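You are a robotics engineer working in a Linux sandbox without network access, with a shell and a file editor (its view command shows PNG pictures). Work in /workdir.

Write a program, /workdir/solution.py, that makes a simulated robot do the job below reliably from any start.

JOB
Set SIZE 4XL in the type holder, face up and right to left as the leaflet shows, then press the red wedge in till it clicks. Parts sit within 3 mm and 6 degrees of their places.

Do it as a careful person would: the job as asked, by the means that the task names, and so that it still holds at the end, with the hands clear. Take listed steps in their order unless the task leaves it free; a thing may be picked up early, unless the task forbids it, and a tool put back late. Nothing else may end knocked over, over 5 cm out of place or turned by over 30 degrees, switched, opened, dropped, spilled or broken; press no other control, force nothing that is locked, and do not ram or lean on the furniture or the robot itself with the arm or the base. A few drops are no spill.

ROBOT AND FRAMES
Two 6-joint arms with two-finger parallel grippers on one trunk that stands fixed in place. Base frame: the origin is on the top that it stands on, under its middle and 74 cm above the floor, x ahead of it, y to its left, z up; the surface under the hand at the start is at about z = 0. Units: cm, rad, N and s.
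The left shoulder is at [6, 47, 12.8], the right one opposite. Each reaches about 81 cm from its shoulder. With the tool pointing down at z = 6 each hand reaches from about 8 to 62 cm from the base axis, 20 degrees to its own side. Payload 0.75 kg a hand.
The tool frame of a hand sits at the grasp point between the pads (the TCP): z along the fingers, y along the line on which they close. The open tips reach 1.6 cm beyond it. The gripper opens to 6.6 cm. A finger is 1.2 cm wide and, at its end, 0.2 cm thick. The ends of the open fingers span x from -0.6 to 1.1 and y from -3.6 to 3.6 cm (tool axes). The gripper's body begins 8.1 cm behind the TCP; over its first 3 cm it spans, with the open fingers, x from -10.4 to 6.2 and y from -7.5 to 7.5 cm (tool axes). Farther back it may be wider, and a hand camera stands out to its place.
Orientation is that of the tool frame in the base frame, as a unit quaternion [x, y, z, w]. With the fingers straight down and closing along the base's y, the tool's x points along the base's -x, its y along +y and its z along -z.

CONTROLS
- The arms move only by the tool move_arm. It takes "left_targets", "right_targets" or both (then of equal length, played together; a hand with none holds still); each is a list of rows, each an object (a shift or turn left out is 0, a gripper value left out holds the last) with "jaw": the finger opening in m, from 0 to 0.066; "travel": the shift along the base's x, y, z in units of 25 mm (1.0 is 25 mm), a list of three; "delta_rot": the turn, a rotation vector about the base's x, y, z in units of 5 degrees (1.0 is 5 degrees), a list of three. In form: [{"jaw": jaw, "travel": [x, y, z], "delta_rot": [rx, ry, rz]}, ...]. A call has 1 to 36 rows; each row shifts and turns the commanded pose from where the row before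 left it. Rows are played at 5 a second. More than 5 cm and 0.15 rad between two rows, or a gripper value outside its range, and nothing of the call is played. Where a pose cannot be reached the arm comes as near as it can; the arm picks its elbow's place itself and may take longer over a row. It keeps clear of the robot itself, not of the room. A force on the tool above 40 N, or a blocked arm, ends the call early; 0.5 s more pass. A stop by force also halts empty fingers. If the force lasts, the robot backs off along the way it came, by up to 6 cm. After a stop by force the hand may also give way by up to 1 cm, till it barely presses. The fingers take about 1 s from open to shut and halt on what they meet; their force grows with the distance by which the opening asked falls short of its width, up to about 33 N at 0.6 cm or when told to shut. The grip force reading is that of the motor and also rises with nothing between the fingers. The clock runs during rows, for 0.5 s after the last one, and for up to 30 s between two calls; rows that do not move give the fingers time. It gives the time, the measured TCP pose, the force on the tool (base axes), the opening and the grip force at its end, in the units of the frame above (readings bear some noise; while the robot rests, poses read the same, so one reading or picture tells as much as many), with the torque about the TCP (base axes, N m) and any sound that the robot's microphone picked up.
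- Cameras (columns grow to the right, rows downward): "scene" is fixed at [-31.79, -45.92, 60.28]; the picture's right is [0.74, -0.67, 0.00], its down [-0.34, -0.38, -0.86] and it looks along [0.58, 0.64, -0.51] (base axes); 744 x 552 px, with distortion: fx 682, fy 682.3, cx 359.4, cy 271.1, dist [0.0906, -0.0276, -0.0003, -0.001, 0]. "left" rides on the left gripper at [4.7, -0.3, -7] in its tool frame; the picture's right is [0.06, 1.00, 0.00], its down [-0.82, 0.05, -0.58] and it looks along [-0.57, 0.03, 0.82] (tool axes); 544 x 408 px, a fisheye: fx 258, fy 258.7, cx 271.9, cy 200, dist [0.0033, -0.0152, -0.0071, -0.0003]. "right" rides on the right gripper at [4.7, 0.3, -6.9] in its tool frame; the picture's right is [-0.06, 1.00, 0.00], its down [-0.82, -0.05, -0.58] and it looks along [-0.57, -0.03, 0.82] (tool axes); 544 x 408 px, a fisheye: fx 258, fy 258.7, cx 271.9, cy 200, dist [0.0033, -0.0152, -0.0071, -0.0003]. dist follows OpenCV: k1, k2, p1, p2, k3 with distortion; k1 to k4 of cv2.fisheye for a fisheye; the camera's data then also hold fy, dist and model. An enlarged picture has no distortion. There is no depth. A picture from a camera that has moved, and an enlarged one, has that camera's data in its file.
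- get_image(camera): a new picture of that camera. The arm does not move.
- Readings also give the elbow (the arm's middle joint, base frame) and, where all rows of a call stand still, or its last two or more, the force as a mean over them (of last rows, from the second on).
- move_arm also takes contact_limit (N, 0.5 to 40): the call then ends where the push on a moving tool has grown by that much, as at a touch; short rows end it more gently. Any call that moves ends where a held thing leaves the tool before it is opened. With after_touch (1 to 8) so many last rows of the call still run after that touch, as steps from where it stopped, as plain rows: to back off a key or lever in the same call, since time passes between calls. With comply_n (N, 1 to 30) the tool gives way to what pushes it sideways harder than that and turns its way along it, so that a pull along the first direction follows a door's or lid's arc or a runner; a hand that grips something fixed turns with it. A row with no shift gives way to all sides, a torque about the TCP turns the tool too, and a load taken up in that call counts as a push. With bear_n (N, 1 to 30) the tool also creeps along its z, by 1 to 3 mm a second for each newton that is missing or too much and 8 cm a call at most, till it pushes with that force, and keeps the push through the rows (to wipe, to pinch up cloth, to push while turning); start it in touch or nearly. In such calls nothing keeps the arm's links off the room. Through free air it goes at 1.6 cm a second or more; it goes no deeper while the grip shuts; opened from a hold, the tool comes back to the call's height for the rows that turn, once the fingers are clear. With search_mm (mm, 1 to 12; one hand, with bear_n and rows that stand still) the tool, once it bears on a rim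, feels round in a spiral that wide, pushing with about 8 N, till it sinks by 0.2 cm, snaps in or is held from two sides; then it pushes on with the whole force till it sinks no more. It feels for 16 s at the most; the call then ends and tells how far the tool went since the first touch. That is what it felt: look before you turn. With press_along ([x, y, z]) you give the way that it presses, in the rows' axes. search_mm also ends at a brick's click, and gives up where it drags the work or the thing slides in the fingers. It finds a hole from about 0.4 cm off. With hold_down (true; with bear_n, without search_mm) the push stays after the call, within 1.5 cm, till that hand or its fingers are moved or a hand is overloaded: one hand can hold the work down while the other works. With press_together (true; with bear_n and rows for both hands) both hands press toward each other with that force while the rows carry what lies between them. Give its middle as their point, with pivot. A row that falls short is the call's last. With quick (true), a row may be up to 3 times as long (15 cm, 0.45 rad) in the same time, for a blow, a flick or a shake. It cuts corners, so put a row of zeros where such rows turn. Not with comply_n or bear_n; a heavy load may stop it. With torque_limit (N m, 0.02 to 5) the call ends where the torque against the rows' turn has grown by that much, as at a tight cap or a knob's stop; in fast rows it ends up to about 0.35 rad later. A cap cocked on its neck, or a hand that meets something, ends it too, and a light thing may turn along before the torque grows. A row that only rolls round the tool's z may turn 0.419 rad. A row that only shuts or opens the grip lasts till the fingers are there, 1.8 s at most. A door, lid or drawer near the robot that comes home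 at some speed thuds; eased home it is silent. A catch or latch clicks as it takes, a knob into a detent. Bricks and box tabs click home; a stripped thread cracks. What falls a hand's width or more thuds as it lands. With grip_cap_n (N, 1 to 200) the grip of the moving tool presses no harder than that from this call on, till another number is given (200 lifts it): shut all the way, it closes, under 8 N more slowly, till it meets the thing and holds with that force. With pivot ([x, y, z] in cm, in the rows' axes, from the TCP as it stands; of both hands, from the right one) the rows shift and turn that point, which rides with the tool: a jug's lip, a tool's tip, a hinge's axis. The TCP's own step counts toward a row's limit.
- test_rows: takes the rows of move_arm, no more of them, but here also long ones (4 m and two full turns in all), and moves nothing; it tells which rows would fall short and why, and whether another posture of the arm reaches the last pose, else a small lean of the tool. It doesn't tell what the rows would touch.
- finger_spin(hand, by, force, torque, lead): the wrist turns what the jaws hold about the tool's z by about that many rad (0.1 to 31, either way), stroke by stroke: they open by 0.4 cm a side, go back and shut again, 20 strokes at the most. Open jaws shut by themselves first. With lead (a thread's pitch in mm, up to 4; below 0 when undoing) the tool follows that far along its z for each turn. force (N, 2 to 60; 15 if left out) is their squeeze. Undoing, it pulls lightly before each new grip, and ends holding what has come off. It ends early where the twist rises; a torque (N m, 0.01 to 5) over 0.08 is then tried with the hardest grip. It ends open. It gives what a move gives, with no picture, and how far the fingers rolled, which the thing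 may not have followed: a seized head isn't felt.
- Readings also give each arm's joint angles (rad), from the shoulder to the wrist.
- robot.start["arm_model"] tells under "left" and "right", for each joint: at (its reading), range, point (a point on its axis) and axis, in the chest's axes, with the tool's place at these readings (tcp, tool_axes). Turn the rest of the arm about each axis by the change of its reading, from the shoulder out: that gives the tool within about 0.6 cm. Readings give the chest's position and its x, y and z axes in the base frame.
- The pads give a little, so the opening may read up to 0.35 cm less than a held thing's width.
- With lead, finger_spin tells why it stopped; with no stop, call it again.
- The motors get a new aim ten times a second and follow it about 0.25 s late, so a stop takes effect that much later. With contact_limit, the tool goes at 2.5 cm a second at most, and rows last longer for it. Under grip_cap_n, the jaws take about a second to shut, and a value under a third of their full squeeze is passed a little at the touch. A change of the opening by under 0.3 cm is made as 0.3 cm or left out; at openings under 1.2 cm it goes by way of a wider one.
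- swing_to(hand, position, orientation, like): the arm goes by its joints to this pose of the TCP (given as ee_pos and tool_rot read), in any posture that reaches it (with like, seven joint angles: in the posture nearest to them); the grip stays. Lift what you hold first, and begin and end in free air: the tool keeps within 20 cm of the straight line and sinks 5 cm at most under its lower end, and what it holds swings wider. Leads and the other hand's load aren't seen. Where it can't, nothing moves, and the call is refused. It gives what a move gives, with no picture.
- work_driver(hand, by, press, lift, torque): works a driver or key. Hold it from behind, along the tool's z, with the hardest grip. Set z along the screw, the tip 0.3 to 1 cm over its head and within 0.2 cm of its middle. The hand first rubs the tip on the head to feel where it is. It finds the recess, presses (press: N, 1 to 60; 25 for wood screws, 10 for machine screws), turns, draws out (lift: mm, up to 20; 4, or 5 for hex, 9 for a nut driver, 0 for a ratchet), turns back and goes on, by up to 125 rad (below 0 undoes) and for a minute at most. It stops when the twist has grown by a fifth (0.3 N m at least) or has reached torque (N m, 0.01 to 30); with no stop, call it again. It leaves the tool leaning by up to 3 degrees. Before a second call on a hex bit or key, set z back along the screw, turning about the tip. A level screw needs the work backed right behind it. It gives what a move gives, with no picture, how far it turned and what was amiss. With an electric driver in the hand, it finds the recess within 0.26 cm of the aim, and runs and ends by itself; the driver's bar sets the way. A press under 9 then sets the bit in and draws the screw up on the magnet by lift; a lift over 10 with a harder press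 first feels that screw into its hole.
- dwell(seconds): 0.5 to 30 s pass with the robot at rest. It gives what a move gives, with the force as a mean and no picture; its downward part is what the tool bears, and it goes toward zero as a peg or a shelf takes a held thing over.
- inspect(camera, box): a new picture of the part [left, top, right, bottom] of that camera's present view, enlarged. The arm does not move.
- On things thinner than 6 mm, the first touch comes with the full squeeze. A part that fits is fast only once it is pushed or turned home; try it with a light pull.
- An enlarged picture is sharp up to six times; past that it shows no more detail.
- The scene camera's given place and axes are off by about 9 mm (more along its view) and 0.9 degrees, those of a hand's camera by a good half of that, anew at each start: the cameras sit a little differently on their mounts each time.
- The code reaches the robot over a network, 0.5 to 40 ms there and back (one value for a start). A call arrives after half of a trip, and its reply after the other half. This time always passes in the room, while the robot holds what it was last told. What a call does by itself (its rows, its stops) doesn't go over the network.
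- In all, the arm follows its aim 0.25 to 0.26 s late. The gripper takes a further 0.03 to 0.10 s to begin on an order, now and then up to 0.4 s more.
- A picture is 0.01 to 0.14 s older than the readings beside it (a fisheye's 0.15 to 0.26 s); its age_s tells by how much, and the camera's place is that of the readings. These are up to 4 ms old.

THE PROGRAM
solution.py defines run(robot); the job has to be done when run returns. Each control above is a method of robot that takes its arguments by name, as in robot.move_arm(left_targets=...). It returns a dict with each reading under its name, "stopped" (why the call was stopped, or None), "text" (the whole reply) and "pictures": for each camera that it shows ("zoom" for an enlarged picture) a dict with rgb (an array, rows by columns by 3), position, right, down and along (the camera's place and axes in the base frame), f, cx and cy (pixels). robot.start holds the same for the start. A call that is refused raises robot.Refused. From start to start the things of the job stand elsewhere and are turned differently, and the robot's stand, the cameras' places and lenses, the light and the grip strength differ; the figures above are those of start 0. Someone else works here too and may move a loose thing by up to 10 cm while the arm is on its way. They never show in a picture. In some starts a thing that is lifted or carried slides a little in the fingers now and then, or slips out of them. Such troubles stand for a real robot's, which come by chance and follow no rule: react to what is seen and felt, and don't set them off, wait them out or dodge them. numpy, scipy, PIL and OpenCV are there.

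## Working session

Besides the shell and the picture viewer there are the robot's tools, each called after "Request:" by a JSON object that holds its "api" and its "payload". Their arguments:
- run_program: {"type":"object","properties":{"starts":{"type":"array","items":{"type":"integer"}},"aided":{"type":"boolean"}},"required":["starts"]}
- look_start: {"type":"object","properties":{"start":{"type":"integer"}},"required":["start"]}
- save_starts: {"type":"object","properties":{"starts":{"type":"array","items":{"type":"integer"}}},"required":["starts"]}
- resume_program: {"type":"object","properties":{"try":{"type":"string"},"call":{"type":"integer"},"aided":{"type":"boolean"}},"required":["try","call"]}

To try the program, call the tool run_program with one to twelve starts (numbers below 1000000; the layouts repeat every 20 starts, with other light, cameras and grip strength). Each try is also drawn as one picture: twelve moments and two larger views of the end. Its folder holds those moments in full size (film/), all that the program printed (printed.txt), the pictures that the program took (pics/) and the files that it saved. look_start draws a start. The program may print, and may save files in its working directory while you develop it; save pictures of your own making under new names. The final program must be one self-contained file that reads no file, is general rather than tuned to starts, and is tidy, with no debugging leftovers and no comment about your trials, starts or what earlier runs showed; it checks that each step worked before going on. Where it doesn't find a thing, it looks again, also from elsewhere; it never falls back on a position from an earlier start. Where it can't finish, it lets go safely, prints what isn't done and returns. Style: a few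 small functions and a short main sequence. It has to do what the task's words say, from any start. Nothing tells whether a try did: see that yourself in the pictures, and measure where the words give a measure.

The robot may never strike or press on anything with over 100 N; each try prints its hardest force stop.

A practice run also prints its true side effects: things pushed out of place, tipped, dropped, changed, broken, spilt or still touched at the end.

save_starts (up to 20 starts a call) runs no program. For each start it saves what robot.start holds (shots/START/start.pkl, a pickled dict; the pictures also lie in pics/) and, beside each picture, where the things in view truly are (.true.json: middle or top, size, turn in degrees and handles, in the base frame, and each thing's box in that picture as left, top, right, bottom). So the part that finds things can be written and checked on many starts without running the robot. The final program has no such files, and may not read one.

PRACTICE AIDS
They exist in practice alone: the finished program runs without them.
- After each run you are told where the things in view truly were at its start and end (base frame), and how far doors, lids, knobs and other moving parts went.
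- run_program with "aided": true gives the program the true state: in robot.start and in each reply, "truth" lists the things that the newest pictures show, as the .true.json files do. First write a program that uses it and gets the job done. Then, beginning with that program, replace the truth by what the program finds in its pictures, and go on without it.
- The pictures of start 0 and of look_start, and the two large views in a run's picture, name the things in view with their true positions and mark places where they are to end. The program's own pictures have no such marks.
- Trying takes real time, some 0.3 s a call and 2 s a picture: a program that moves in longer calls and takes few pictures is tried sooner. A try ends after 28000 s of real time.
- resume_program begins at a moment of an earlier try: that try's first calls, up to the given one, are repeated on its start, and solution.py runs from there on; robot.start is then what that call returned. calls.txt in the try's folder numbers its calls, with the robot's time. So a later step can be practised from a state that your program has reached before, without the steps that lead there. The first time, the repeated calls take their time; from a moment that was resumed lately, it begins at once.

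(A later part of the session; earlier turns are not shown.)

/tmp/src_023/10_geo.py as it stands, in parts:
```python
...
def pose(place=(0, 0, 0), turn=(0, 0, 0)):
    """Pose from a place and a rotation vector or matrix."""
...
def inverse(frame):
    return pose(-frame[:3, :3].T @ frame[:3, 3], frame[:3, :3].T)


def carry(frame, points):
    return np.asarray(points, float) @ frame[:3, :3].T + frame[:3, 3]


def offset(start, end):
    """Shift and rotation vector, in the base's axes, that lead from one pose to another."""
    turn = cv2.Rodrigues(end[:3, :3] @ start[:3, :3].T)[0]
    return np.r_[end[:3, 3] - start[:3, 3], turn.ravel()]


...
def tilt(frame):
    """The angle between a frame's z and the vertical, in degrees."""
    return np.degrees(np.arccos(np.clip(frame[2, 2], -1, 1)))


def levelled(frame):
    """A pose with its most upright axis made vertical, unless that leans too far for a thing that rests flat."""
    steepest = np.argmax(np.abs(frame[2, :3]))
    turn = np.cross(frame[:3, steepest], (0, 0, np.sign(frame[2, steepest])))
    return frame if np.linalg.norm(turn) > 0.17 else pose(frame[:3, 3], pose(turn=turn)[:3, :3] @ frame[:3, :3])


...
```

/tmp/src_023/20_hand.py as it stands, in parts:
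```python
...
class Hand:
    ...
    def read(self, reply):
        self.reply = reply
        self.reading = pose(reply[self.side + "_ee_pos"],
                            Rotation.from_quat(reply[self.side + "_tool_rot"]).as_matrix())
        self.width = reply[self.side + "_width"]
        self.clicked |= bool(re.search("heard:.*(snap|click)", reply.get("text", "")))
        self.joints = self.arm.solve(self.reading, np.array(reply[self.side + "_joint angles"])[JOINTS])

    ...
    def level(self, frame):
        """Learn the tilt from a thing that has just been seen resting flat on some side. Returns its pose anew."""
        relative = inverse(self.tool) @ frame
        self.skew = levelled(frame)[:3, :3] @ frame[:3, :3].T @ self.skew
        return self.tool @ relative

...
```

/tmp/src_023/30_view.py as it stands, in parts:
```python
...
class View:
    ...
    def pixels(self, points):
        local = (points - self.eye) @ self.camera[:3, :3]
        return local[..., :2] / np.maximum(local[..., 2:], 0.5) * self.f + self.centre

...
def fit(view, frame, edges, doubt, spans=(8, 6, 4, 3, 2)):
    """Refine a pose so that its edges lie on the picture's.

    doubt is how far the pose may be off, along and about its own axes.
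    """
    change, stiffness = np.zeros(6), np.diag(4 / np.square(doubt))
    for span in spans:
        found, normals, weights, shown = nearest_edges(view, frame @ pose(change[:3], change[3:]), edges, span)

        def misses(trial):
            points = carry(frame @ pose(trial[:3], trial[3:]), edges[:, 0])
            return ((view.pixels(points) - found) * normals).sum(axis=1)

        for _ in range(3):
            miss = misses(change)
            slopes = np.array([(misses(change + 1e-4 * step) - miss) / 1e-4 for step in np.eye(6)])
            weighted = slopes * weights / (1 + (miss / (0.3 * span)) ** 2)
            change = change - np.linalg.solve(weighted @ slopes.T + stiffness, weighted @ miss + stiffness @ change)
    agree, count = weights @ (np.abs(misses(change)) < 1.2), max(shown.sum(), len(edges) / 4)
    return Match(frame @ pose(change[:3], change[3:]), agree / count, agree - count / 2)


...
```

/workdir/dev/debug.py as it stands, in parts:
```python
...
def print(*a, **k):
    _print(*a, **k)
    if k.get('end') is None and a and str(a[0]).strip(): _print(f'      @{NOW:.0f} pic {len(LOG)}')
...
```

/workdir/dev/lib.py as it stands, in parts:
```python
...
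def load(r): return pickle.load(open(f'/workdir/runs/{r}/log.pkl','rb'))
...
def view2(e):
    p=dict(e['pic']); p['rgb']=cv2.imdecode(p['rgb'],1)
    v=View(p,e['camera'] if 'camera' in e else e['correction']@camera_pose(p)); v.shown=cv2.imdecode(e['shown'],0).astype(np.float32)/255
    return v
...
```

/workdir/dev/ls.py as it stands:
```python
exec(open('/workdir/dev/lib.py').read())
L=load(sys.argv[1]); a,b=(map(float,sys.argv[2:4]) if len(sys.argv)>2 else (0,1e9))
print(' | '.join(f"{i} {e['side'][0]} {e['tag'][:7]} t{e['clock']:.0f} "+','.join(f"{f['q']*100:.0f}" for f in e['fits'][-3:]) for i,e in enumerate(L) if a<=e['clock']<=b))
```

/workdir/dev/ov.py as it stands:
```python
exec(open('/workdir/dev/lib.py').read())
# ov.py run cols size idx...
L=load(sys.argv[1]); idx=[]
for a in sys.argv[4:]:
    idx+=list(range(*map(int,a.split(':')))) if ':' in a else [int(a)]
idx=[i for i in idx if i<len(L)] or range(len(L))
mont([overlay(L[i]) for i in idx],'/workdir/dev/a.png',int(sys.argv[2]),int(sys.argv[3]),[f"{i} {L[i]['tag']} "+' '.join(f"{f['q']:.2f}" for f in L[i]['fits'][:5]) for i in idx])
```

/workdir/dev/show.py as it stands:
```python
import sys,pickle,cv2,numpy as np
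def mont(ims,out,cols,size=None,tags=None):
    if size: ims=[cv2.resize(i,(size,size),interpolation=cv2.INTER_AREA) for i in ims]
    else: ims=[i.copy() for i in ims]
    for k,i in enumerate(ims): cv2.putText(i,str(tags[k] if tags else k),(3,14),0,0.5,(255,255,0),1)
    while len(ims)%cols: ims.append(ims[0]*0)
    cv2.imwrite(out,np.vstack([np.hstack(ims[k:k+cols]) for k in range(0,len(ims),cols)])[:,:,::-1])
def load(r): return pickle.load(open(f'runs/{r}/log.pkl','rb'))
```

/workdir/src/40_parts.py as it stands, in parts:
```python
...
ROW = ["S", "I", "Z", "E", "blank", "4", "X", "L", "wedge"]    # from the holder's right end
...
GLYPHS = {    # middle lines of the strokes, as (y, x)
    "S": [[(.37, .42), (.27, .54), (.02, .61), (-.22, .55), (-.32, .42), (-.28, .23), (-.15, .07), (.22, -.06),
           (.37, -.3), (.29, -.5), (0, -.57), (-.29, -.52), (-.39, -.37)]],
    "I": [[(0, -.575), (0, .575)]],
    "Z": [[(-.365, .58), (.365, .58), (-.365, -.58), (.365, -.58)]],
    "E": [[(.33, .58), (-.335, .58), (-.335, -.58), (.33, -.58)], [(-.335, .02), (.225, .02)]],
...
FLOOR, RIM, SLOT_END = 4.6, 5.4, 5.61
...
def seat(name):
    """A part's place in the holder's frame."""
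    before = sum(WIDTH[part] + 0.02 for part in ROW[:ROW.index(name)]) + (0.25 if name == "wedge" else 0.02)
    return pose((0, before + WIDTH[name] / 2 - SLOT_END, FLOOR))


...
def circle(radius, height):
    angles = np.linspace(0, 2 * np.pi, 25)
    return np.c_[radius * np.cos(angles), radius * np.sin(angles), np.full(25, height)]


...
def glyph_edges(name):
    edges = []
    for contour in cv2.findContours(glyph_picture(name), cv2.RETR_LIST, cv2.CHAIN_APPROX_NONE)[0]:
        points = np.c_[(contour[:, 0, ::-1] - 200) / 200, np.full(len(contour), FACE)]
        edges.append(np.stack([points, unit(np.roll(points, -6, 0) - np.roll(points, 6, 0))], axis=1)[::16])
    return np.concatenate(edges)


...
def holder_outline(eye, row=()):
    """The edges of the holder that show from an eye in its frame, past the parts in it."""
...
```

Request:
{"api": "run_program", "payload": {"starts": [0,5,8,15]}}

```text
start 0: the program ran to its end; ended at 2334 s after 1546 calls; force stops 0; side effects: none; picture: runs/023_start0/film.png
truly, at the start (base frame, cm): letter s type middle [33.0, -24.3, 1.2], turned -104.0 degrees; letter i type middle [42.0, 26.6, 1.2], turned -101.0 degrees; letter z type middle [18.9, -9.3, 1.2], turned 29.0 degrees; letter e type middle [39.5, 36.1, 1.2], turned 9.0 degrees; blank type middle [39.4, 30.0, 1.0], turned 103.0 degrees; figure four type middle [37.5, -11.5, 1.2], turned 95.0 degrees; letter x type middle [17.9, 35.4, 2.4], turned -108.0 degrees; letter l type middle [28.7, -14.0, 1.2], turned -75.0 degrees; locking wedge middle [15.7, 9.7, 2.0], turned -42.0 degrees; letter t type middle [32.5, -8.3, 2.4], turned -90.0 degrees; type stick middle [32.5, -12.5, 0.9], turned -90.0 degrees; type stick middle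 [23.0, -12.5, 0.9], turned -90.0 degrees; type stick middle [32.5, 30.5, 0.9], turned -90.0 degrees; sample label middle [39.0, 9.0, 0.1], turned -87.0 degrees; letter m type middle [16.6, 31.4, 2.4], turned -108.0 degrees; type stick middle [16.6, 31.4, 0.9], turned -108.0 degrees
truly, at the end (base frame, cm): letter s type middle [28.5, 4.1, 5.8], turned -90.0 degrees; letter i type middle [28.5, 5.1, 5.8], turned 90.0 degrees; letter z type middle [28.5, 6.1, 5.8], turned -90.0 degrees; letter e type middle [28.5, 7.3, 5.8], turned -90.0 degrees; blank type middle [28.5, 8.3, 5.6], turned -90.0 degrees; figure four type middle [28.5, 9.4, 5.8], turned -90.0 degrees; letter x type middle [28.5, 10.8, 5.8], turned 90.0 degrees; letter l type middle [28.5, 12.0, 5.8], turned -90.0 degrees; locking wedge middle [15.7, 9.7, 2.0], turned -42.0 degrees; letter m type middle [16.5, 31.4, 2.4], turned -107.0 degrees; press ram middle [32.0, -44.8, 5.8], turned -90.0 degrees; type stick middle [16.5, 31.4, 0.9], turned -107.0 degrees; edge guide middle [22.2, -43.0, 1.0], turned 0.0 degrees; type stick middle [32.5, 30.5, 0.9], turned -90.0 degrees; parts block middle [32.0, -44.8, 1.8], turned -90.0 degrees; pivot pin middle [32.0, -49.3, 2.8], turned -90.0 degrees
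0.04] I 1.00 [ 0.02 -0.01 -0.01] Z 0.99 [-0.01  0.   -0.  ] E 0.99 [ 0.01  0.16 -0.  ]
 miss [ 0.14 -0.12  0.16]
blank left steps 0 tip [ 0.01 -0.01  1.14] z [ 0.    0.02 -1.  ] cam -1.0 H0.97 [0.90 [-0.11  0.05]] [0.93 [ 0.03 -0.06]] [-0.08 -0.04 -0.06] down [ 0.03  0.99 -0.12] slid [ 0.07  0.17 -0.08] down [ 0.08  0.11 -0.08] H0.97 S 1.00 [ 0.01  0.02 -0.04] I 1.00 [ 0.03  0.03 -0.01] Z 0.99 [ 0.01  0.03 -0.  ] E 1.00 [-0.01  0.06  0.  ] blank 1.00 [-0.07  0.1  -0.  ]
 miss [0.11 0.2  0.16]
4 right steps 0 tip [-0.02  0.43  1.15] z [ 0.    0.34 -0.94] cam -1.0 H0.87 [0.76 [-0.13 -0.15]] [0.72 [0.02 0.03]] [-0.01 -0.07  0.09] down [-0.02  1.   -0.12] slid [-0.03  0.08 -0.09] down [-0.03  0.07 -0.09] H0.99 S 1.00 [ 0.01  0.08 -0.06] I 1.00 [0.03 0.06 0.  ] Z 0.99 [ 0.01  0.06 -0.01] E 0.96 [ 0.    0.06 -0.  ] 4 0.97 [-0.02  0.08  0.  ]
 miss [ 0.12  0.03 -0.1 ]
X left steps 0 tip [0.01 0.14 1.51] z [ 0.01 -0.2  -0.98] cam 1.0 H0.91 [0.68 [ 0.01 -0.13]] [0.65 [ 0.01 -0.11]] [0.04 0.01 0.06] down [0.   0.86 0.01] slid [0.08 0.07 0.02] down [0.05 0.05 0.03] H0.98 S 0.99 [ 0.1  -0.14 -0.02] I 1.00 [ 0.12 -0.13 -0.01] Z 0.99 [ 0.11 -0.11 -0.  ] E 1.00 [ 0.1  -0.1  -0.01] 4 0.97 [ 0.09 -0.09 -0.01] X 1.00 [ 0.13 -0.03 -0.02]
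L: it is out of reach
      @610 pic 115
L: it is out of reach
      @635 pic 119
L: it is out of reach
      @659 pic 123
L: it is out of reach
      @684 pic 127
 miss [ 0.02 -0.01  0.09]
L left steps 0 tip [-0.01  0.02  0.97] z [ 0.   -0.5  -0.85] cam 1.0 H0.96 [0.86 [0.02 0.14]] [0.92 [-0.01  0.19]] [-0.04  0.09 -0.19] down [0.04 0.8  0.31] slid [0.08 0.15 0.33] down [0.07 0.14 0.32] H0.98 S 0.99 [-0.05  0.14 -0.3 ] I 1.00 [-0.03  0.12 -0.28] Z 0.99 [-0.05  0.09 -0.29] E 1.00 [-0.05  0.08 -0.29] 4 0.97 [-0.06  0.03 -0.28] X 1.00 [-0.06  0.02 -0.29] L 0.96 [-0.02  0.01 -0.29]
wedge: it is not where it was
      @780 pic 146
wedge: it is not where it was
      @803 pic 150
wedge: it is out of reach
      @816 pic 154
wedge: it is out of reach
      @1056 pic 194
wedge: it is out of reach
      @1072 pic 197
wedge: it is out of reach
      @1088 pic 200
wedge: it is out of reach
      @1103 pic 203
wedge: it is out of reach
      @1318 pic 241
wedge: it is out of reach
      @1539 pic 281
wedge: it is nowhere to be seen
      @1809 pic 326
wedge: it is nowhere to be seen
      @2073 pic 370
wedge: it is nowhere to be seen
      @2326 pic 413
Stopped: too many tries with wedge
      @2330 pic 413
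Not seen in place: wedge
      @2334 pic 413

start 5: the program ran to its end; ended at 813 s after 570 calls; force stops 2, the hardest at 51 N; side effects: none; picture: runs/023_start5/film.png
truly, at the start (base frame, cm): letter s type middle [37.0, -34.2, 1.2], turned -56.0 degrees; letter i type middle [30.4, 6.4, 1.2], turned 95.0 degrees; letter z type middle [15.3, -12.0, 1.2], turned -131.0 degrees; letter e type middle [33.0, 22.1, 1.2], turned 122.0 degrees; blank type middle [30.2, 18.1, 0.5], turned -159.0 degrees; figure four type middle [35.0, -29.2, 1.2], turned -108.0 degrees; letter x type middle [21.8, 26.5, 1.2], turned 43.0 degrees; letter l type middle [22.9, -27.2, 1.2], turned -156.0 degrees; locking wedge middle [20.8, 2.6, 2.0], turned 81.0 degrees; type leaflet middle [48.3, 4.6, 13.3], turned -92.0 degrees; type stick middle [25.9, 15.6, 0.9], turned -73.0 degrees; letter t type middle [27.5, -23.3, 2.4], turned -90.0 degrees; letter m type middle [18.0, 15.5, 2.4], turned -90.0 degrees; sample label middle [34.0, -6.0, 0.1], turned -87.0 degrees; type stick middle [18.0, 15.5, 0.9], turned -90.0 degrees; type stick middle [27.5, -27.5, 0.9], turned -90.0 degrees
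truly, at the end (base frame, cm): letter s type middle [23.5, -10.8, 5.8], turned -89.0 degrees; letter i type middle [23.5, -9.7, 5.8], turned -89.0 degrees; letter z type middle [23.5, -8.7, 5.8], turned 91.0 degrees; letter e type middle [23.5, -7.6, 5.8], turned -90.0 degrees; blank type middle [31.6, 32.1, 0.5], turned 152.0 degrees; figure four type middle [35.0, -29.2, 1.2], turned -108.0 degrees; letter x type middle [21.8, 26.5, 1.2], turned 43.0 degrees; letter l type middle [22.9, -27.2, 1.2], turned -156.0 degrees; locking wedge middle [20.8, 2.6, 2.0], turned 81.0 degrees; letter t type middle [27.5, -23.3, 2.4], turned -90.0 degrees; type stick middle [27.5, -27.5, 0.9], turned -90.0 degrees; letter m type middle [18.0, 15.5, 2.4], turned -90.0 degrees; type stick middle [15.0, -20.0, 0.9], turned -76.0 degrees; type stick middle [18.0, 15.5, 0.9], turned -90.0 degrees; type stick middle [25.9, 15.6, 0.9], turned -73.0 degrees; lower die middle [27.0, -55.3, 3.7], turned -90.0 degrees
 miss [ 0.1  -0.03 -0.03]
S right steps 0 tip [0.   0.08 1.33] z [-0.  0. -1.] cam -1.0 H0.96 [0.67 [0.17 0.04]] [0.59 [ 0.13 -0.04]] [-0.22 -0.02  0.18] [0.70 [ 0.01 -0.08]] [-0.03  0.01  0.05] down [-0.03  0.79  0.24] slid [0.06 0.   0.25] down [0.07 0.01 0.25] H0.96 S 0.99 [-0.04 -0.07 -0.01]
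 miss [-0.01  0.05 -0.13]
I right steps 0 tip [0.   0.19 1.33] z [-0.   -0.34 -0.94] cam 1.0 H0.88 [0.84 [-0.03 -0.46]] [0.81 [-0.03  0.13]] [ 0.02 -0.1  -0.25] down [-0.01  0.65 -0.02] slid [-0.02  0.15 -0.08] down [-0.02  0.15 -0.08] H0.96 S 0.95 [ 0.12  0.14 -0.01] I 1.00 [0.13 0.15 0.  ]
 miss [-0.11 -0.02 -0.46]
Z right steps 0 tip [ 0.   -0.21  1.4 ] z [ 0.01 -0.01 -1.  ] cam -1.0 H0.95 [0.68 [ 0.07 -0.05]] [0.73 [0.08 0.09]] [-0.12 -0.17 -0.11] [0.70 [0.   0.03]] [-0.12 -0.12 -0.05] [0.72 [0.01 0.03]] [ 0.04 -0.07  0.07] down [0.06 0.92 0.02] slid [0.1  0.2  0.03] down [0.11 0.18 0.03] H0.95 S 0.99 [-0.04 -0.07 -0.  ] I 1.00 [-0.02 -0.05  0.01] Z 0.99 [-0.03  0.05  0.03]
 miss [ 0.03 -0.05  0.01]
E left steps 0 tip [ 0.02 -0.11  1.33] z [ 0.   -0.34 -0.94] cam -1.0 H0.96 [0.74 [-0.01  0.  ]] [0.74 [0.   0.07]] [-0.04  0.01 -0.05] down [-0.01  0.67 -0.01] slid [0.03 0.16 0.  ] down [0.01 0.15 0.01] H0.97 S 1.00 [ 0.02  0.01 -0.04] I 1.00 [ 0.04  0.03 -0.01] Z 0.99 [ 0.03  0.07 -0.01] E 0.98 [0.07 0.19 0.01]
 miss [ 0.03 -0.1  -0.1 ]
blank left steps 2 tip [ 0.03 -0.42  0.92] z [-0.01 -1.    0.  ] cam 0.0 put down
      @412 pic 82
blank: it is not where it was
      @423 pic 85
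blank: the fingers could not be brought over it
      @460 pic 93
blank: it is not where it was
      @478 pic 96
blank: it is not where it was
      @493 pic 99
blank: it is not where it was
      @511 pic 102
blank: it is not where it was
      @534 pic 106
blank: it is not where it was
      @567 pic 112
 miss [ 0.26 -0.   -0.46]blank: the fingers did not close on it as they should
      @734 pic 150
blank: stopped in row 6 (right hand): the force on the tool passed its limit at 44 N (the readings are from after the stop); the commanded pose is now the measured one
      @755 pic 154
blank: it is not where it was
      @775 pic 158
blank: stopped in row 3 (right hand): the force on the tool passed its limit at 51 N (the readings are from after the stop); the commanded pose is now the measured one
      @804 pic 162
Stopped: too many tries with blank
      @808 pic 162
Not seen in place: blank, 4, X, L, wedge
      @813 pic 162

start 8: the program ran to its end; ended at 2510 s after 1786 calls; force stops 0; side effects: none; picture: runs/023_start8/film.png
truly, at the start (base frame, cm): letter s type middle [32.8, -23.5, 1.2], turned -141.0 degrees; letter i type middle [32.8, 19.4, 0.9], turned -98.0 degrees; letter z type middle [28.8, -3.8, 1.2], turned -74.0 degrees; letter e type middle [33.3, 37.2, 1.2], turned -116.0 degrees; blank type middle [32.8, 31.8, 1.0], turned 141.0 degrees; figure four type middle [35.4, -17.6, 2.4], turned 91.0 degrees; letter x type middle [20.2, 28.6, 1.2], turned 9.0 degrees; letter l type middle [21.1, -12.3, 1.2], turned 142.0 degrees; locking wedge middle [27.0, 19.6, 2.0], turned -34.0 degrees; letter t type middle [36.7, -8.3, 2.4], turned -98.0 degrees; type stick middle [36.1, -12.4, 0.9], turned -98.0 degrees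; type stick middle [28.0, -12.5, 0.9], turned -90.0 degrees; sample label middle [44.0, 9.0, 0.1], turned -87.0 degrees; type stick middle [37.5, 30.5, 0.9], turned -90.0 degrees; type leaflet middle [60.9, 10.8, 13.3], turned -94.0 degrees; letter m type middle [19.6, 20.7, 2.4], turned -112.0 degrees
truly, at the end (base frame, cm): letter s type middle [33.5, 4.1, 5.8], turned -90.0 degrees; letter i type middle [33.5, 5.1, 5.8], turned 90.0 degrees; letter z type middle [33.5, 6.1, 5.8], turned -90.0 degrees; letter e type middle [33.5, 7.3, 5.8], turned -90.0 degrees; blank type middle [33.5, 8.3, 5.6], turned -89.0 degrees; figure four type middle [33.5, 9.5, 5.8], turned -90.0 degrees; letter x type middle [18.4, 34.3, 1.2], turned 70.0 degrees; letter l type middle [21.1, -12.3, 1.2], turned 142.0 degrees; locking wedge middle [27.0, 19.6, 2.0], turned -34.0 degrees; letter m type middle [19.6, 20.9, 2.4], turned -112.0 degrees; lower die middle [37.0, -40.3, 3.7], turned -90.0 degrees; edge guide middle [27.2, -43.0, 1.0], turned 0.0 degrees; type stick middle [19.6, 20.9, 0.9], turned -112.0 degrees; type stick middle [37.5, 30.5, 0.9], turned -90.0 degrees; thumb nut middle [27.0, -50.5, 1.2], turned -90.0 degrees; parts block middle [37.0, -44.8, 1.8], turned -90.0 degrees
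.04 0.83 0.17] slid [0.04 0.2  0.13] down [0.01 0.11 0.14] H0.95 S 0.97 [-0.05 -0.03 -0.03] I 1.00 [0.01 0.11 0.  ]
 miss [ 0.   -0.03  0.07]
Z left steps 0 tip [-0.01  0.21  1.18] z [-0. -0. -1.] cam 1.0 H0.96 [0.88 [-0.07 -0.09]] [0.89 [-0.05  0.1 ]] [ 0.05  0.03 -0.01] down [-0.04  0.92  0.19] slid [0.   0.16 0.13] down [-0.01  0.16  0.15] H0.98 S 0.97 [-0.07  0.05 -0.01] I 1.00 [-0.05  0.06 -0.  ] Z 0.99 [-0.03  0.09  0.01]
E: it is not where it was
      @569 pic 97
 miss [ 0.06  0.03 -0.05]
E left steps 0 tip [-0.01  0.11  1.36] z [ 0.  0. -1.] cam 1.0 H0.97 [0.92 [0.04 0.  ]] [0.87 [ 0.06 -0.05]] [-0.    0.1   0.11] down [0.11 0.94 0.2 ] slid [0.1  0.23 0.17] down [0.11 0.19 0.17] H0.98 S 0.99 [-0.04  0.07  0.  ] I 1.00 [-0.03  0.05 -0.  ] Z 0.99 [-0.    0.06  0.01] E 0.96 [-0.01  0.09  0.02]
 miss [-0.03  0.07 -0.08]
blank left steps 0 tip [0.01 0.2  1.27] z [-0.    0.01 -1.  ] cam -1.0 H0.93 [0.85 [-0.05  0.06]] [0.89 [-0.02  0.03]] [ 0.02  0.21 -0.05] down [ 0.03  1.03 -0.19] slid [ 0.02  0.14 -0.21] down [ 0.02  0.12 -0.19] H0.95 S 0.99 [-0.04  0.04 -0.01] I 1.00 [-0.02  0.05  0.  ] Z 0.99 [0.02 0.04 0.02] E 0.98 [0.01 0.06 0.02] blank 1.00 [-0.05  0.07  0.  ]
 miss [0.11 0.2  0.12]
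4 right steps 1 tip [0.03 0.22 1.27] z [ 0. -0. -1.] cam 1.0 put down
      @740 pic 129
 miss [-0.04  0.12 -0.01]
4 left steps 0 tip [-0.01  0.01  1.14] z [ 0.  0. -1.] cam 1.0 H0.94 [0.84 [-0.08  0.22]] [0.64 [-0.09  0.12]] [ 0.06  0.07 -0.14] down [ 0.06  0.9  -0.1 ] slid [ 0.09  0.23 -0.12] down [ 0.1   0.16 -0.1 ] H0.98 S 0.77 [ 0.07 -0.11 -0.03] I 0.92 [ 0.15  0.02 -0.  ] Z 0.84 [ 0.13 -0.12 -0.01] E 0.73 [ 0.1   0.03 -0.01] 4 0.67 [ 0.12 -0.14 -0.01] H0.97 S 0.96 [-0.21 -0.19  0.  ] E 0.98 [-0.17 -0.19  0.03] 4 0.97 [-0.15 -0.16  0.02]
 miss [-0.07 -0.02  0.04]
X left steps 1 tip [-0.   -0.19  1.36] z [-0.01 -0.12 -1.02] cam 1.0 put down
      @871 pic 152
X: it is not where it was
      @878 pic 156
X: it is not where it was
      @898 pic 159
X: it is not where it was
      @911 pic 162
X: it is not where it was
      @930 pic 166
X: it is not where it was
      @958 pic 172
X: it is nowhere to be seen
      @1183 pic 211
X: it is nowhere to be seen
      @1434 pic 250
X: it is nowhere to be seen
      @1688 pic 289
X: it is nowhere to be seen
      @1945 pic 329
X: it is nowhere to be seen
      @2237 pic 373
X: it is nowhere to be seen
      @2500 pic 414
Stopped: too many tries with X
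      @2504 pic 414
Not seen in place: X, L, wedge
      @2510 pic 414

start 15: the program ran to its end; ended at 1016 s after 670 calls; force stops 0; side effects: none; picture: runs/023_start15/film.png
truly, at the start (base frame, cm): letter s type middle [22.6, -27.7, 1.2], turned 59.0 degrees; letter i type middle [32.8, 18.6, 1.2], turned -115.0 degrees; letter z type middle [16.7, -13.5, 1.2], turned -13.0 degrees; letter e type middle [20.6, 32.2, 1.2], turned -172.0 degrees; blank type middle [31.4, 23.5, 1.0], turned -16.0 degrees; figure four type middle [36.0, -19.9, 1.2], turned -106.0 degrees; letter x type middle [10.5, 27.8, 1.2], turned 156.0 degrees; letter l type middle [6.2, -17.9, 2.5], turned 97.0 degrees; locking wedge middle [9.5, 11.8, 2.0], turned 64.0 degrees; letter t type middle [27.5, -18.3, 2.4], turned -90.0 degrees; type leaflet middle [48.5, 8.2, 13.3], turned -90.0 degrees; sample label middle [34.0, -1.0, 0.1], turned -87.0 degrees; type stick middle [27.5, 20.5, 0.9], turned -90.0 degrees; type stick middle [27.5, -22.5, 0.9], turned -90.0 degrees; letter m type middle [11.2, 22.0, 2.4], turned -117.0 degrees; type stick middle [7.0, -15.9, 0.9], turned -112.0 degrees
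truly, at the end (base frame, cm): letter s type middle [23.5, -5.9, 5.8], turned -90.0 degrees; letter i type middle [23.2, -4.5, 6.0], turned 87.0 degrees; letter z type middle [14.3, -22.4, 0.6], turned 156.0 degrees; letter e type middle [20.6, 32.2, 1.2], turned -172.0 degrees; blank type middle [31.4, 23.5, 1.0], turned -16.0 degrees; figure four type middle [36.0, -19.9, 1.2], turned -106.0 degrees; letter x type middle [10.5, 27.8, 1.2], turned 156.0 degrees; letter l type middle [6.2, -17.9, 2.5], turned 97.0 degrees; locking wedge middle [9.5, 11.8, 2.0], turned 64.0 degrees; lower die middle [27.0, -50.3, 3.7], turned -90.0 degrees; type stick middle [27.5, -22.5, 0.9], turned -90.0 degrees; letter m type middle [11.2, 22.0, 2.4], turned -117.0 degrees; letter t type middle [27.5, -18.3, 2.4], turned -90.0 degrees; type stick middle [27.5, 20.5, 0.9], turned -90.0 degrees; press ram middle [27.0, -54.8, 5.8], turned -90.0 degrees; type stick middle [11.2, 22.0, 0.9], turned -117.0 degrees
 miss [ 0.05 -0.03  0.08]
S right steps 0 tip [0.02 0.06 1.29] z [ 0.  0. -1.] cam 1.0 H0.94 [0.94 [ 0.36 -0.14]] [0.96 [0.09 0.19]] [-0.07 -0.03 -0.43] down [ 0.03  0.88 -0.04] slid [ 0.06  0.19 -0.02] down [ 0.06  0.2  -0.03] H0.99 S 0.99 [ 0.02 -0.09 -0.04]
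 miss [ 0.23 -0.    0.21]
I left steps 0 tip [-0.    0.34  1.19] z [ 0.01 -0.17 -0.98] cam 1.0 H0.99 [0.93 [0.22 0.12]] [0.93 [-0.03  0.06]] [ 0.17 -0.19 -0.73] [0.89 [ 0.01 -0.04]] [ 0.01 -0.04 -0.  ] rim [0.02 0.63 0.82] down [0.3  0.09 0.  ] slid [ 0.29  0.09 -0.  ] down [0.31 0.08 0.  ] H0.98 S 0.81 [ 0.03 -0.07 -0.01] I 0.94 [ 0.1  -0.21  0.  ]
 miss [ 0.01  0.06 -0.09]
Z right steps 0 tip [-0.01  0.1   1.3 ] z [-0.    0.01 -1.  ] cam -1.0 H0.98 [0.72 [-0.03  0.08]] [0.75 [ 0.01 -0.04]] [-0.02 -0.23 -0.06] down [-0.04  0.64  0.01] slid [-0.04  0.14  0.06] down [0.   0.08 0.04] H0.94 S 0.73 [ 0.04 -0.01  0.  ] I 0.90 [0.09 0.35 0.01] Z 0.88 [ 0.04  0.07 -0.02] H0.93 S 0.62 [ 0.11  0.65 -0.01]
 miss [0.15 0.17 0.  ]Z: stopped in row 6 (right hand): the held thing left the tool; the commanded pose is now the measured one
      @335 pic 62
Z: it is not where it was
      @366 pic 67
Z: the fingers did not get down to it
      @425 pic 77
Z: it is not where it was
      @468 pic 83
Z: it is not where it was
      @514 pic 91
 miss [-0.05  0.   -0.41]
Z right steps 2 tip [-0.01  0.23  1.09] z [ 0.   -1.    0.01] cam 0.0 put down
      @586 pic 100
I: it is not where it was
      @598 pic 103
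I: it is not where it was
      @652 pic 115
I: it is not where it was
      @665 pic 118
I: it is not where it was
      @687 pic 121
I: it is not where it was
      @729 pic 128
I: it is not where it was
      @742 pic 131
I: it is not where it was
      @767 pic 135
I: it is not where it was
      @809 pic 142
I: it is not where it was
      @892 pic 152
I: it is not where it was
      @946 pic 161
I: it is not where it was
      @1003 pic 170
Stopped: too many tries with I
      @1008 pic 170
Not seen in place: S, I, Z, E, blank, 4, X, L, wedge
      @1016 pic 170
```

```bash
cd /workdir; export OMP_NUM_THREADS=1; cat > /tmp/t.py <<'EOF'
exec(open('/workdir/dev/lib.py').read())
for r in ('023_start0','023_start5','023_start8','023_start15'):
    L=load(r)
    print(r,[(i,f"{np.abs(L[i]['tool'][:3,:3]@L[i]['tool'][:3,:3].T-np.eye(3)).max():.0e}") for i in range(20,min(len(L),200),12)])
EOF
python /tmp/t.py; python dev/ls.py 023_start5 370 600; echo;  python dev/ls.py 023_start15 140 600
```

```text
023_start0 [(20, '4e-15'), (32, '1e-13'), (44, '2e-12'), (56, '3e-11'), (68, '6e-10'), (80, '2e-07'), (92, '3e-09'), (104, '3e-05'), (116, '2e-05'), (128, '2e-05'), (140, '8e-03'), (152, '6e-01'), (164, '6e-01'), (176, '2e-05'), (188, '2e-05')]
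023_start5 [(20, '7e-16'), (32, '4e-16'), (44, '2e-12'), (56, '3e-10'), (68, '1e-14'), (80, '4e-07'), (92, '6e-04'), (104, '3e-03'), (116, '2e+00'), (128, '1e-09'), (140, '1e-09'), (152, '2e-06')]
023_start8 [(20, '2e-16'), (32, '2e-16'), (44, '6e-14'), (56, '4e-12'), (68, '6e-14'), (80, '9e-11'), (92, '2e-10'), (104, '2e-08'), (116, '2e-06'), (128, '2e-09'), (140, '3e-04'), (152, '3e-02'), (164, '1e-01'), (176, '5e-01'), (188, '4e-03')]
023_start15 [(20, '2e-15'), (32, '2e-15'), (44, '7e-14'), (56, '2e-11'), (68, '2e-09'), (80, '4e-07'), (92, '2e-09'), (104, '1e-07'), (116, '1e-07'), (128, '1e-07'), (140, '2e-04'), (152, '1e-07'), (164, '1e-07')]
74 l examine t373 68,68,100 | 75 l examine t373 73,37 | 76 l measure t379 81 | 77 l measure t382 70 | 78 l measure t383 65 | 79 l measure t386 72 | 80 l survey t391  | 81 l measure t399 86 | 82 l examine t414 61,70,100 | 83 l examine t414 100,55 | 84 l measure t423 53 | 85 l examine t434 82,81,96 | 86 l examine t434 85,57 | 87 l measure t448 99 | 88 l measure t450 95 | 89 l measure t452 86 | 90 l measure t456 98 | 91 l measure t458 92 | 92 l measure t460 78 | 93 l examine t471 60,72,88 | 94 l examine t471 97,59 | 95 l measure t478 23 | 96 l examine t487 81,82,66 | 97 l examine t487 66,60 | 98 l measure t493 48 | 99 l examine t499 59,79,58 | 100 l examine t499 60,63 | 101 l measure t511 38 | 102 l examine t522 79,82,92 | 103 l examine t522 88,54 | 104 l measure t530 60 | 105 l measure t534 41 | 106 l examine t546 77,78,97 | 107 l examine t546 87,56 | 108 l measure t560 71 | 109 l measure t563 81 | 110 l measure t565 63 | 111 l measure t567 6 | 112 l examine t578  | 113 l examine t581  | 114 r examine t589  | 115 r examine t589 84,95,95 | 116 l examine t599  | 117 l examine t599 28,24,25

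28 r look_at t150 99,99,99 | 29 l examine t163 80 | 30 l examine t163 77,77 | 31 l measure t169 100 | 32 l measure t176 90 | 33 l measure t178 87 | 34 l measure t181 100 | 35 l holder_ t190 99,99 | 36 l holder_ t192 93 | 37 l measure t192 66 | 38 l holder_ t203 93 | 39 l measure t203 65,57 | 40 l holder_ t212 89 | 41 l measure t212 64,66 | 42 l look_at t236 98,81,94 | 43 r examine t247 97 | 44 r examine t247 92,92 | 45 r measure t256 99 | 46 r measure t258 85 | 47 r measure t260 78 | 48 r measure t263 83 | 49 r holder_ t269 91,98 | 50 r holder_ t272 72 | 51 r measure t272 81 | 52 r holder_ t276 75 | 53 r measure t276 87 | 54 r look_at t294 73,90,88 | 55 l look_at t305 85,93,62 | 56 r examine t316 99 | 57 r examine t316 79,79 | 58 r measure t324 89 | 59 r measure t326 78 | 60 r measure t331 80 | 61 r measure t332 88 | 62 r examine t342 51,89,57 | 63 r examine t342  | 64 l examine t356 73,61,80 | 65 l examine t356  | 66 l measure t366 44 | 67 r examine t384 64,99,69 | 68 r examine t384  | 69 l examine t396 72,71,80 | 70 l examine t396  | 71 l measure t406 71 | 72 l measure t408 79 | 73 l measure t411 68 | 74 l measure t413 62 | 75 l measure t415 68 | 76 l measure t424 67 | 77 r examine t444 79,95,71 | 78 r examine t444  | 79 l examine t457 61,99,60 | 80 l examine t457  | 81 l measure t466 78 | 82 l measure t468 50 | 83 r examine t487 74,100,73 | 84 r examine t487  | 85 l examine t498 75,67,97 | 86 l examine t498  | 87 l measure t508 79 | 88 l measure t510 78 | 89 l measure t512 83 | 90 l measure t514 47 | 91 r examine t533 71,96,80 | 92 r examine t533  | 93 r measure t542 83 | 94 r measure t547 71 | 95 r measure t551 83 | 96 r measure t553 84 | 97 r measure t557 79 | 98 r survey t565  | 99 r measure t572 86 | 100 r examine t590 70 | 101 r examine t590 36,36 | 102 r measure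 t598 26
```

```bash
cd /workdir; export OMP_NUM_THREADS=1; python - <<'EOF'
def sub(path, old, new, count=1):
    s=open(path).read(); assert s.count(old)>=1, (path, old[:60]); open(path,'w').write(s.replace(old,new,count))
sub('src/20_hand.py','self.skew = levelled(frame)[:3, :3] @ frame[:3, :3].T @ self.skew','self.skew = pose(turn=offset(frame, levelled(frame))[3:])[:3, :3] @ self.skew')
sub('src/30_view.py','''    change, stiffness = np.zeros(6), np.diag(4 / np.square(doubt))
''','''    frame = pose(frame[:3, 3], Rotation.from_matrix(frame[:3, :3]).as_matrix())
    change, stiffness = np.zeros(6), np.diag(4 / np.square(doubt))
''')
EOF
python dev/ov.py 023_start15 4 400 31 34 37 39 40 41 42 54 55 62 64 66
```

```text
(no output)
```

View /workdir/dev/a.png

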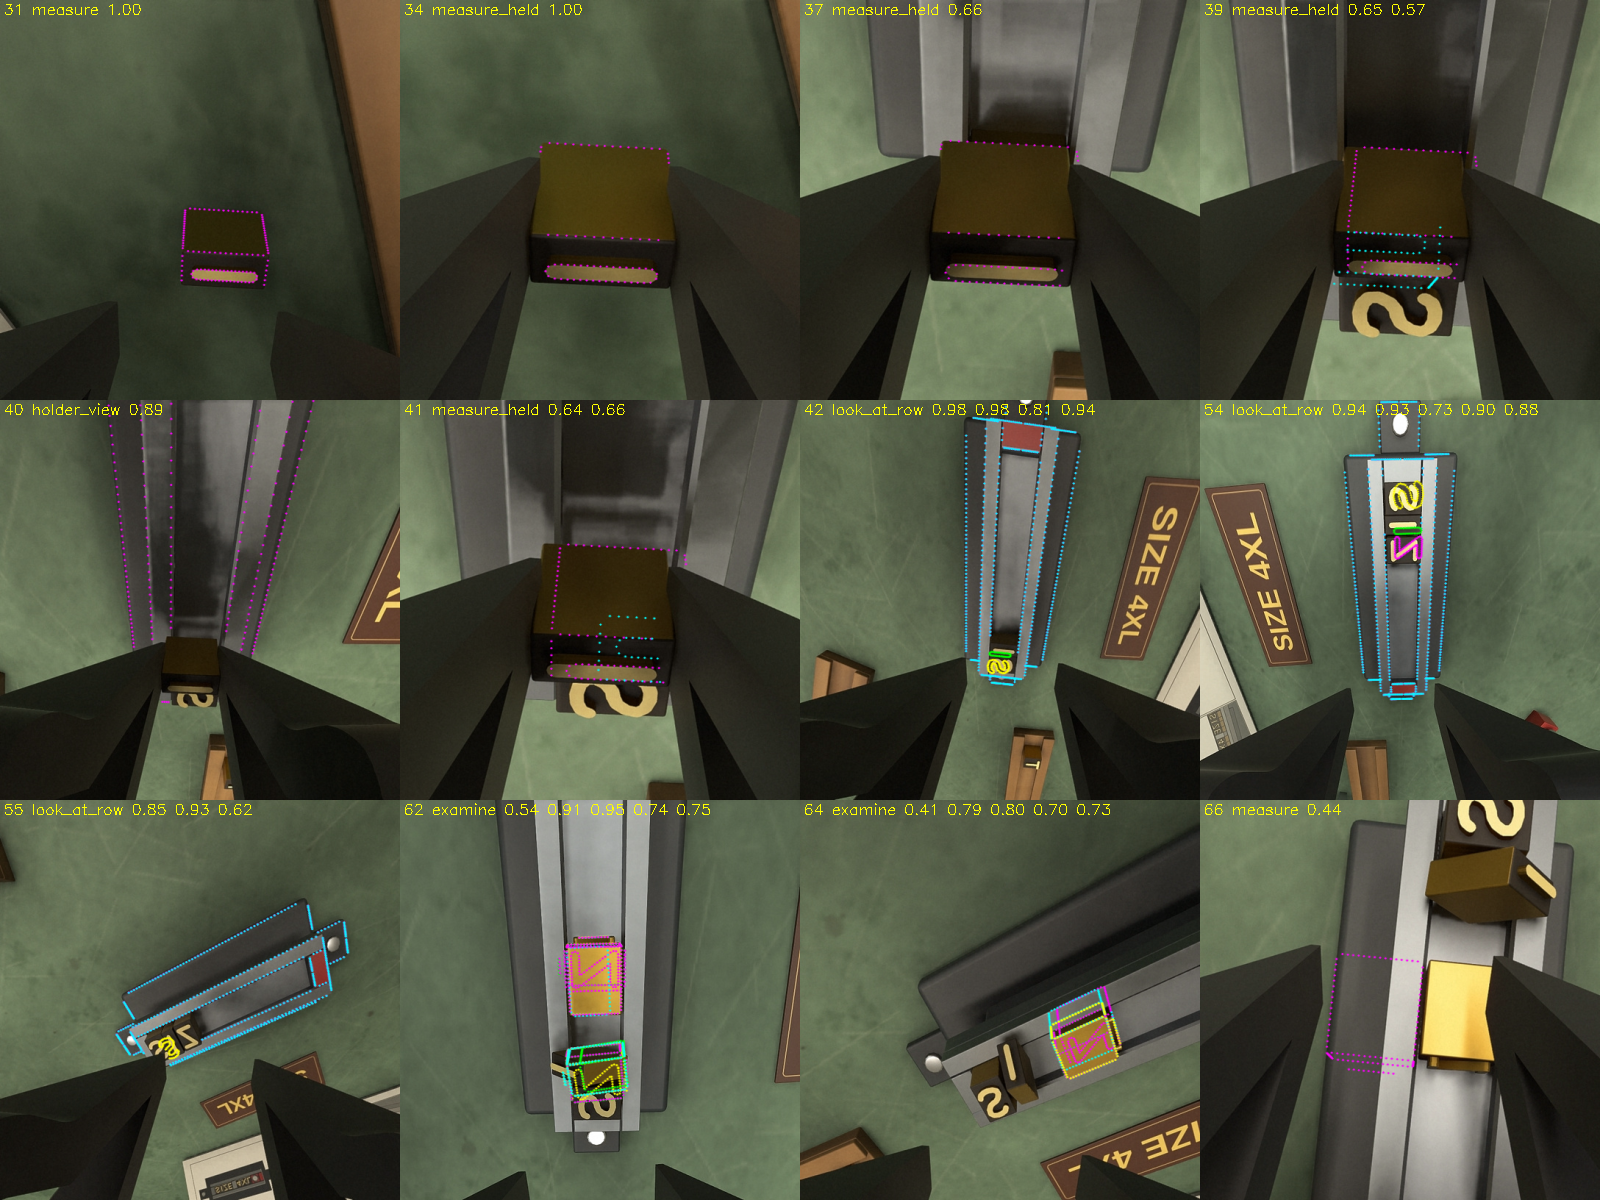

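```bash
cd /workdir; export OMP_NUM_THREADS=1; python dev/ls.py 023_start8 780 850; cat > /tmp/t.py <<'EOF'
exec(open('/workdir/dev/lib.py').read())
ims=[]
L8=load('023_start8'); idx=[i for i,e in enumerate(L8) if e['tag']=='look_at_row'][-2:]
for e in [load('023_start15')[54]]+[L8[i] for i in idx]:
    v=view2(e); hs=[f for f in e['fits'] if len(f['edges'])>250]; f=max(hs,key=lambda f:f['q'])['frame']
    print(carry(inverse(f),v.eye),tilt(f),[round(float(x['q']),2) for x in hs])
    E=holder_outline(carry(inverse(f),v.eye),e['row'])
    big=cv2.resize(v.rgb,None,fx=2,fy=2,interpolation=cv2.INTER_CUBIC)
    for u in v.pixels(carry(f,E[:,0])): cv2.circle(big,tuple(np.rint((u*2+.5)*8).astype(int)),7,(255,0,255),-1,cv2.LINE_AA,3)
    for k in ROW[:len(e['row'])]:
        if k in GLYPHS:
            for u in v.pixels(carry(f@seat(k),glyph_edges(k)[:,0])): cv2.circle(big,tuple(np.rint((u*2+.5)*8).astype(int)),6,(0,255,255),-1,cv2.LINE_AA,3)
    c=(v.pixels(carry(f,(0,-1,RIM)))*2).astype(int); x0=int(np.clip(c[0]-260,0,568)); y0=int(np.clip(c[1]-420,0,248))
    ims.append(big[y0:y0+840,x0:x0+520])
cv2.imwrite('/workdir/dev/a.png',np.hstack(ims)[:,:,::-1])
EOF
python /tmp/t.py
```

```text
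138 l holder_ t780 84 | 139 l measure t780 86 | 140 l holder_ t784 64 | 141 l measure t784 80 | 142 l look_at t803 84,73,67 | 143 r look_at t817 96,98,97 | 144 l examine t829 99 | 145 l examine t829 87,87 | 146 l measure t832 99 | 147 l measure t837 94 | 148 l measure t838 77 | 149 l measure t842 58,71 | 150 l survey t848 
[ 0.76 -3.65 24.07] 1.703372322404298 [0.94, 0.93]
[ 0.86  2.73 23.38] 1.6959225006422967 [0.98, 0.97]
[-0.13 -2.62 23.61] 0.46490722029813447 [0.96, 0.97]
```

View /workdir/dev/a.png

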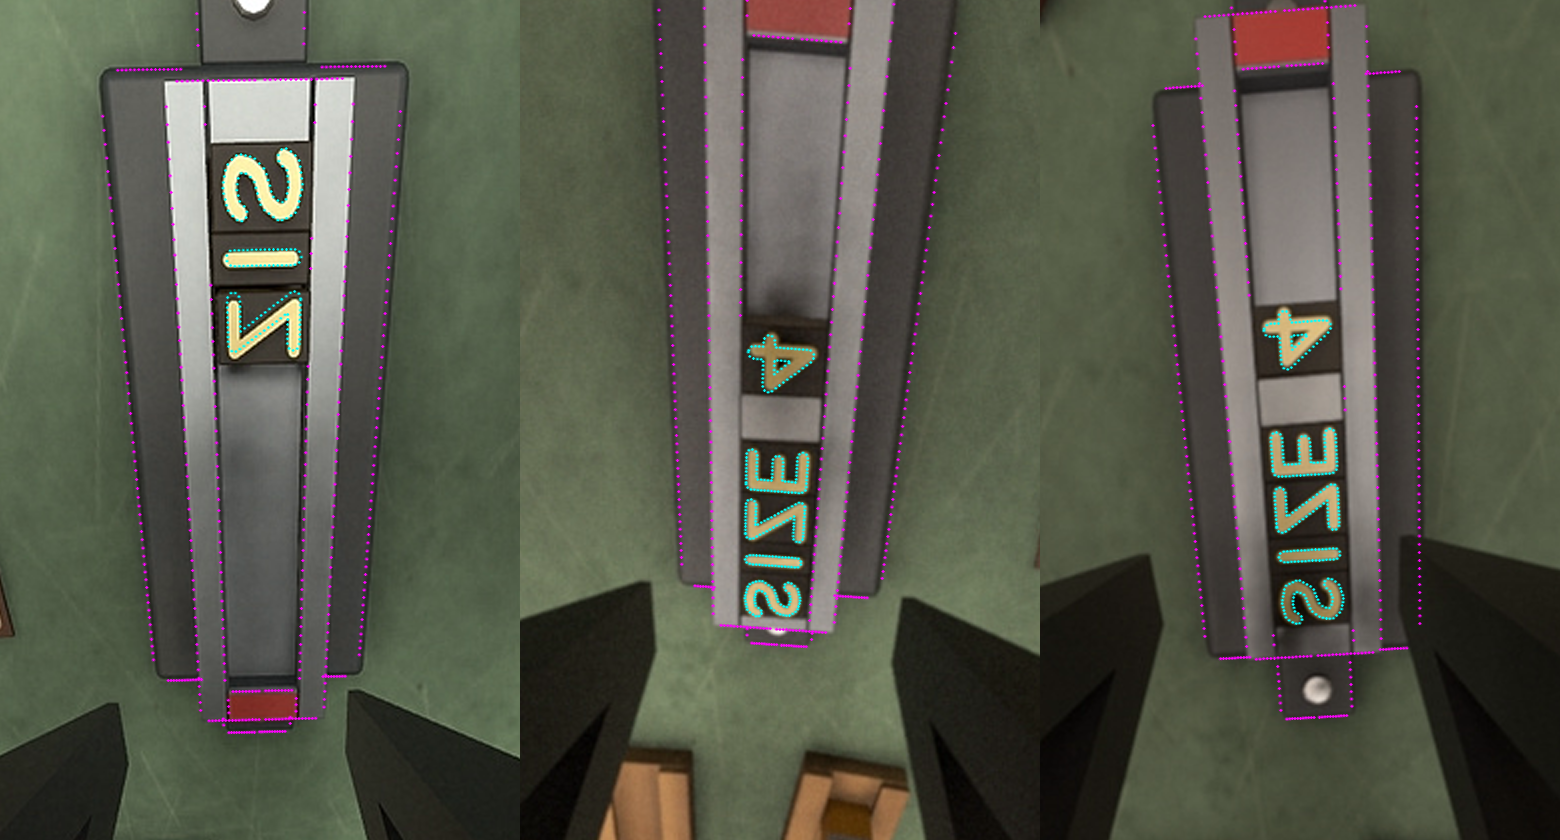

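```bash
cd /workdir; export OMP_NUM_THREADS=1; python dev/ov.py 023_start5 5 320 75 76 77 78 79 81 83 84 86 87 89 92 94 95 97
```

```text
(no output)
```

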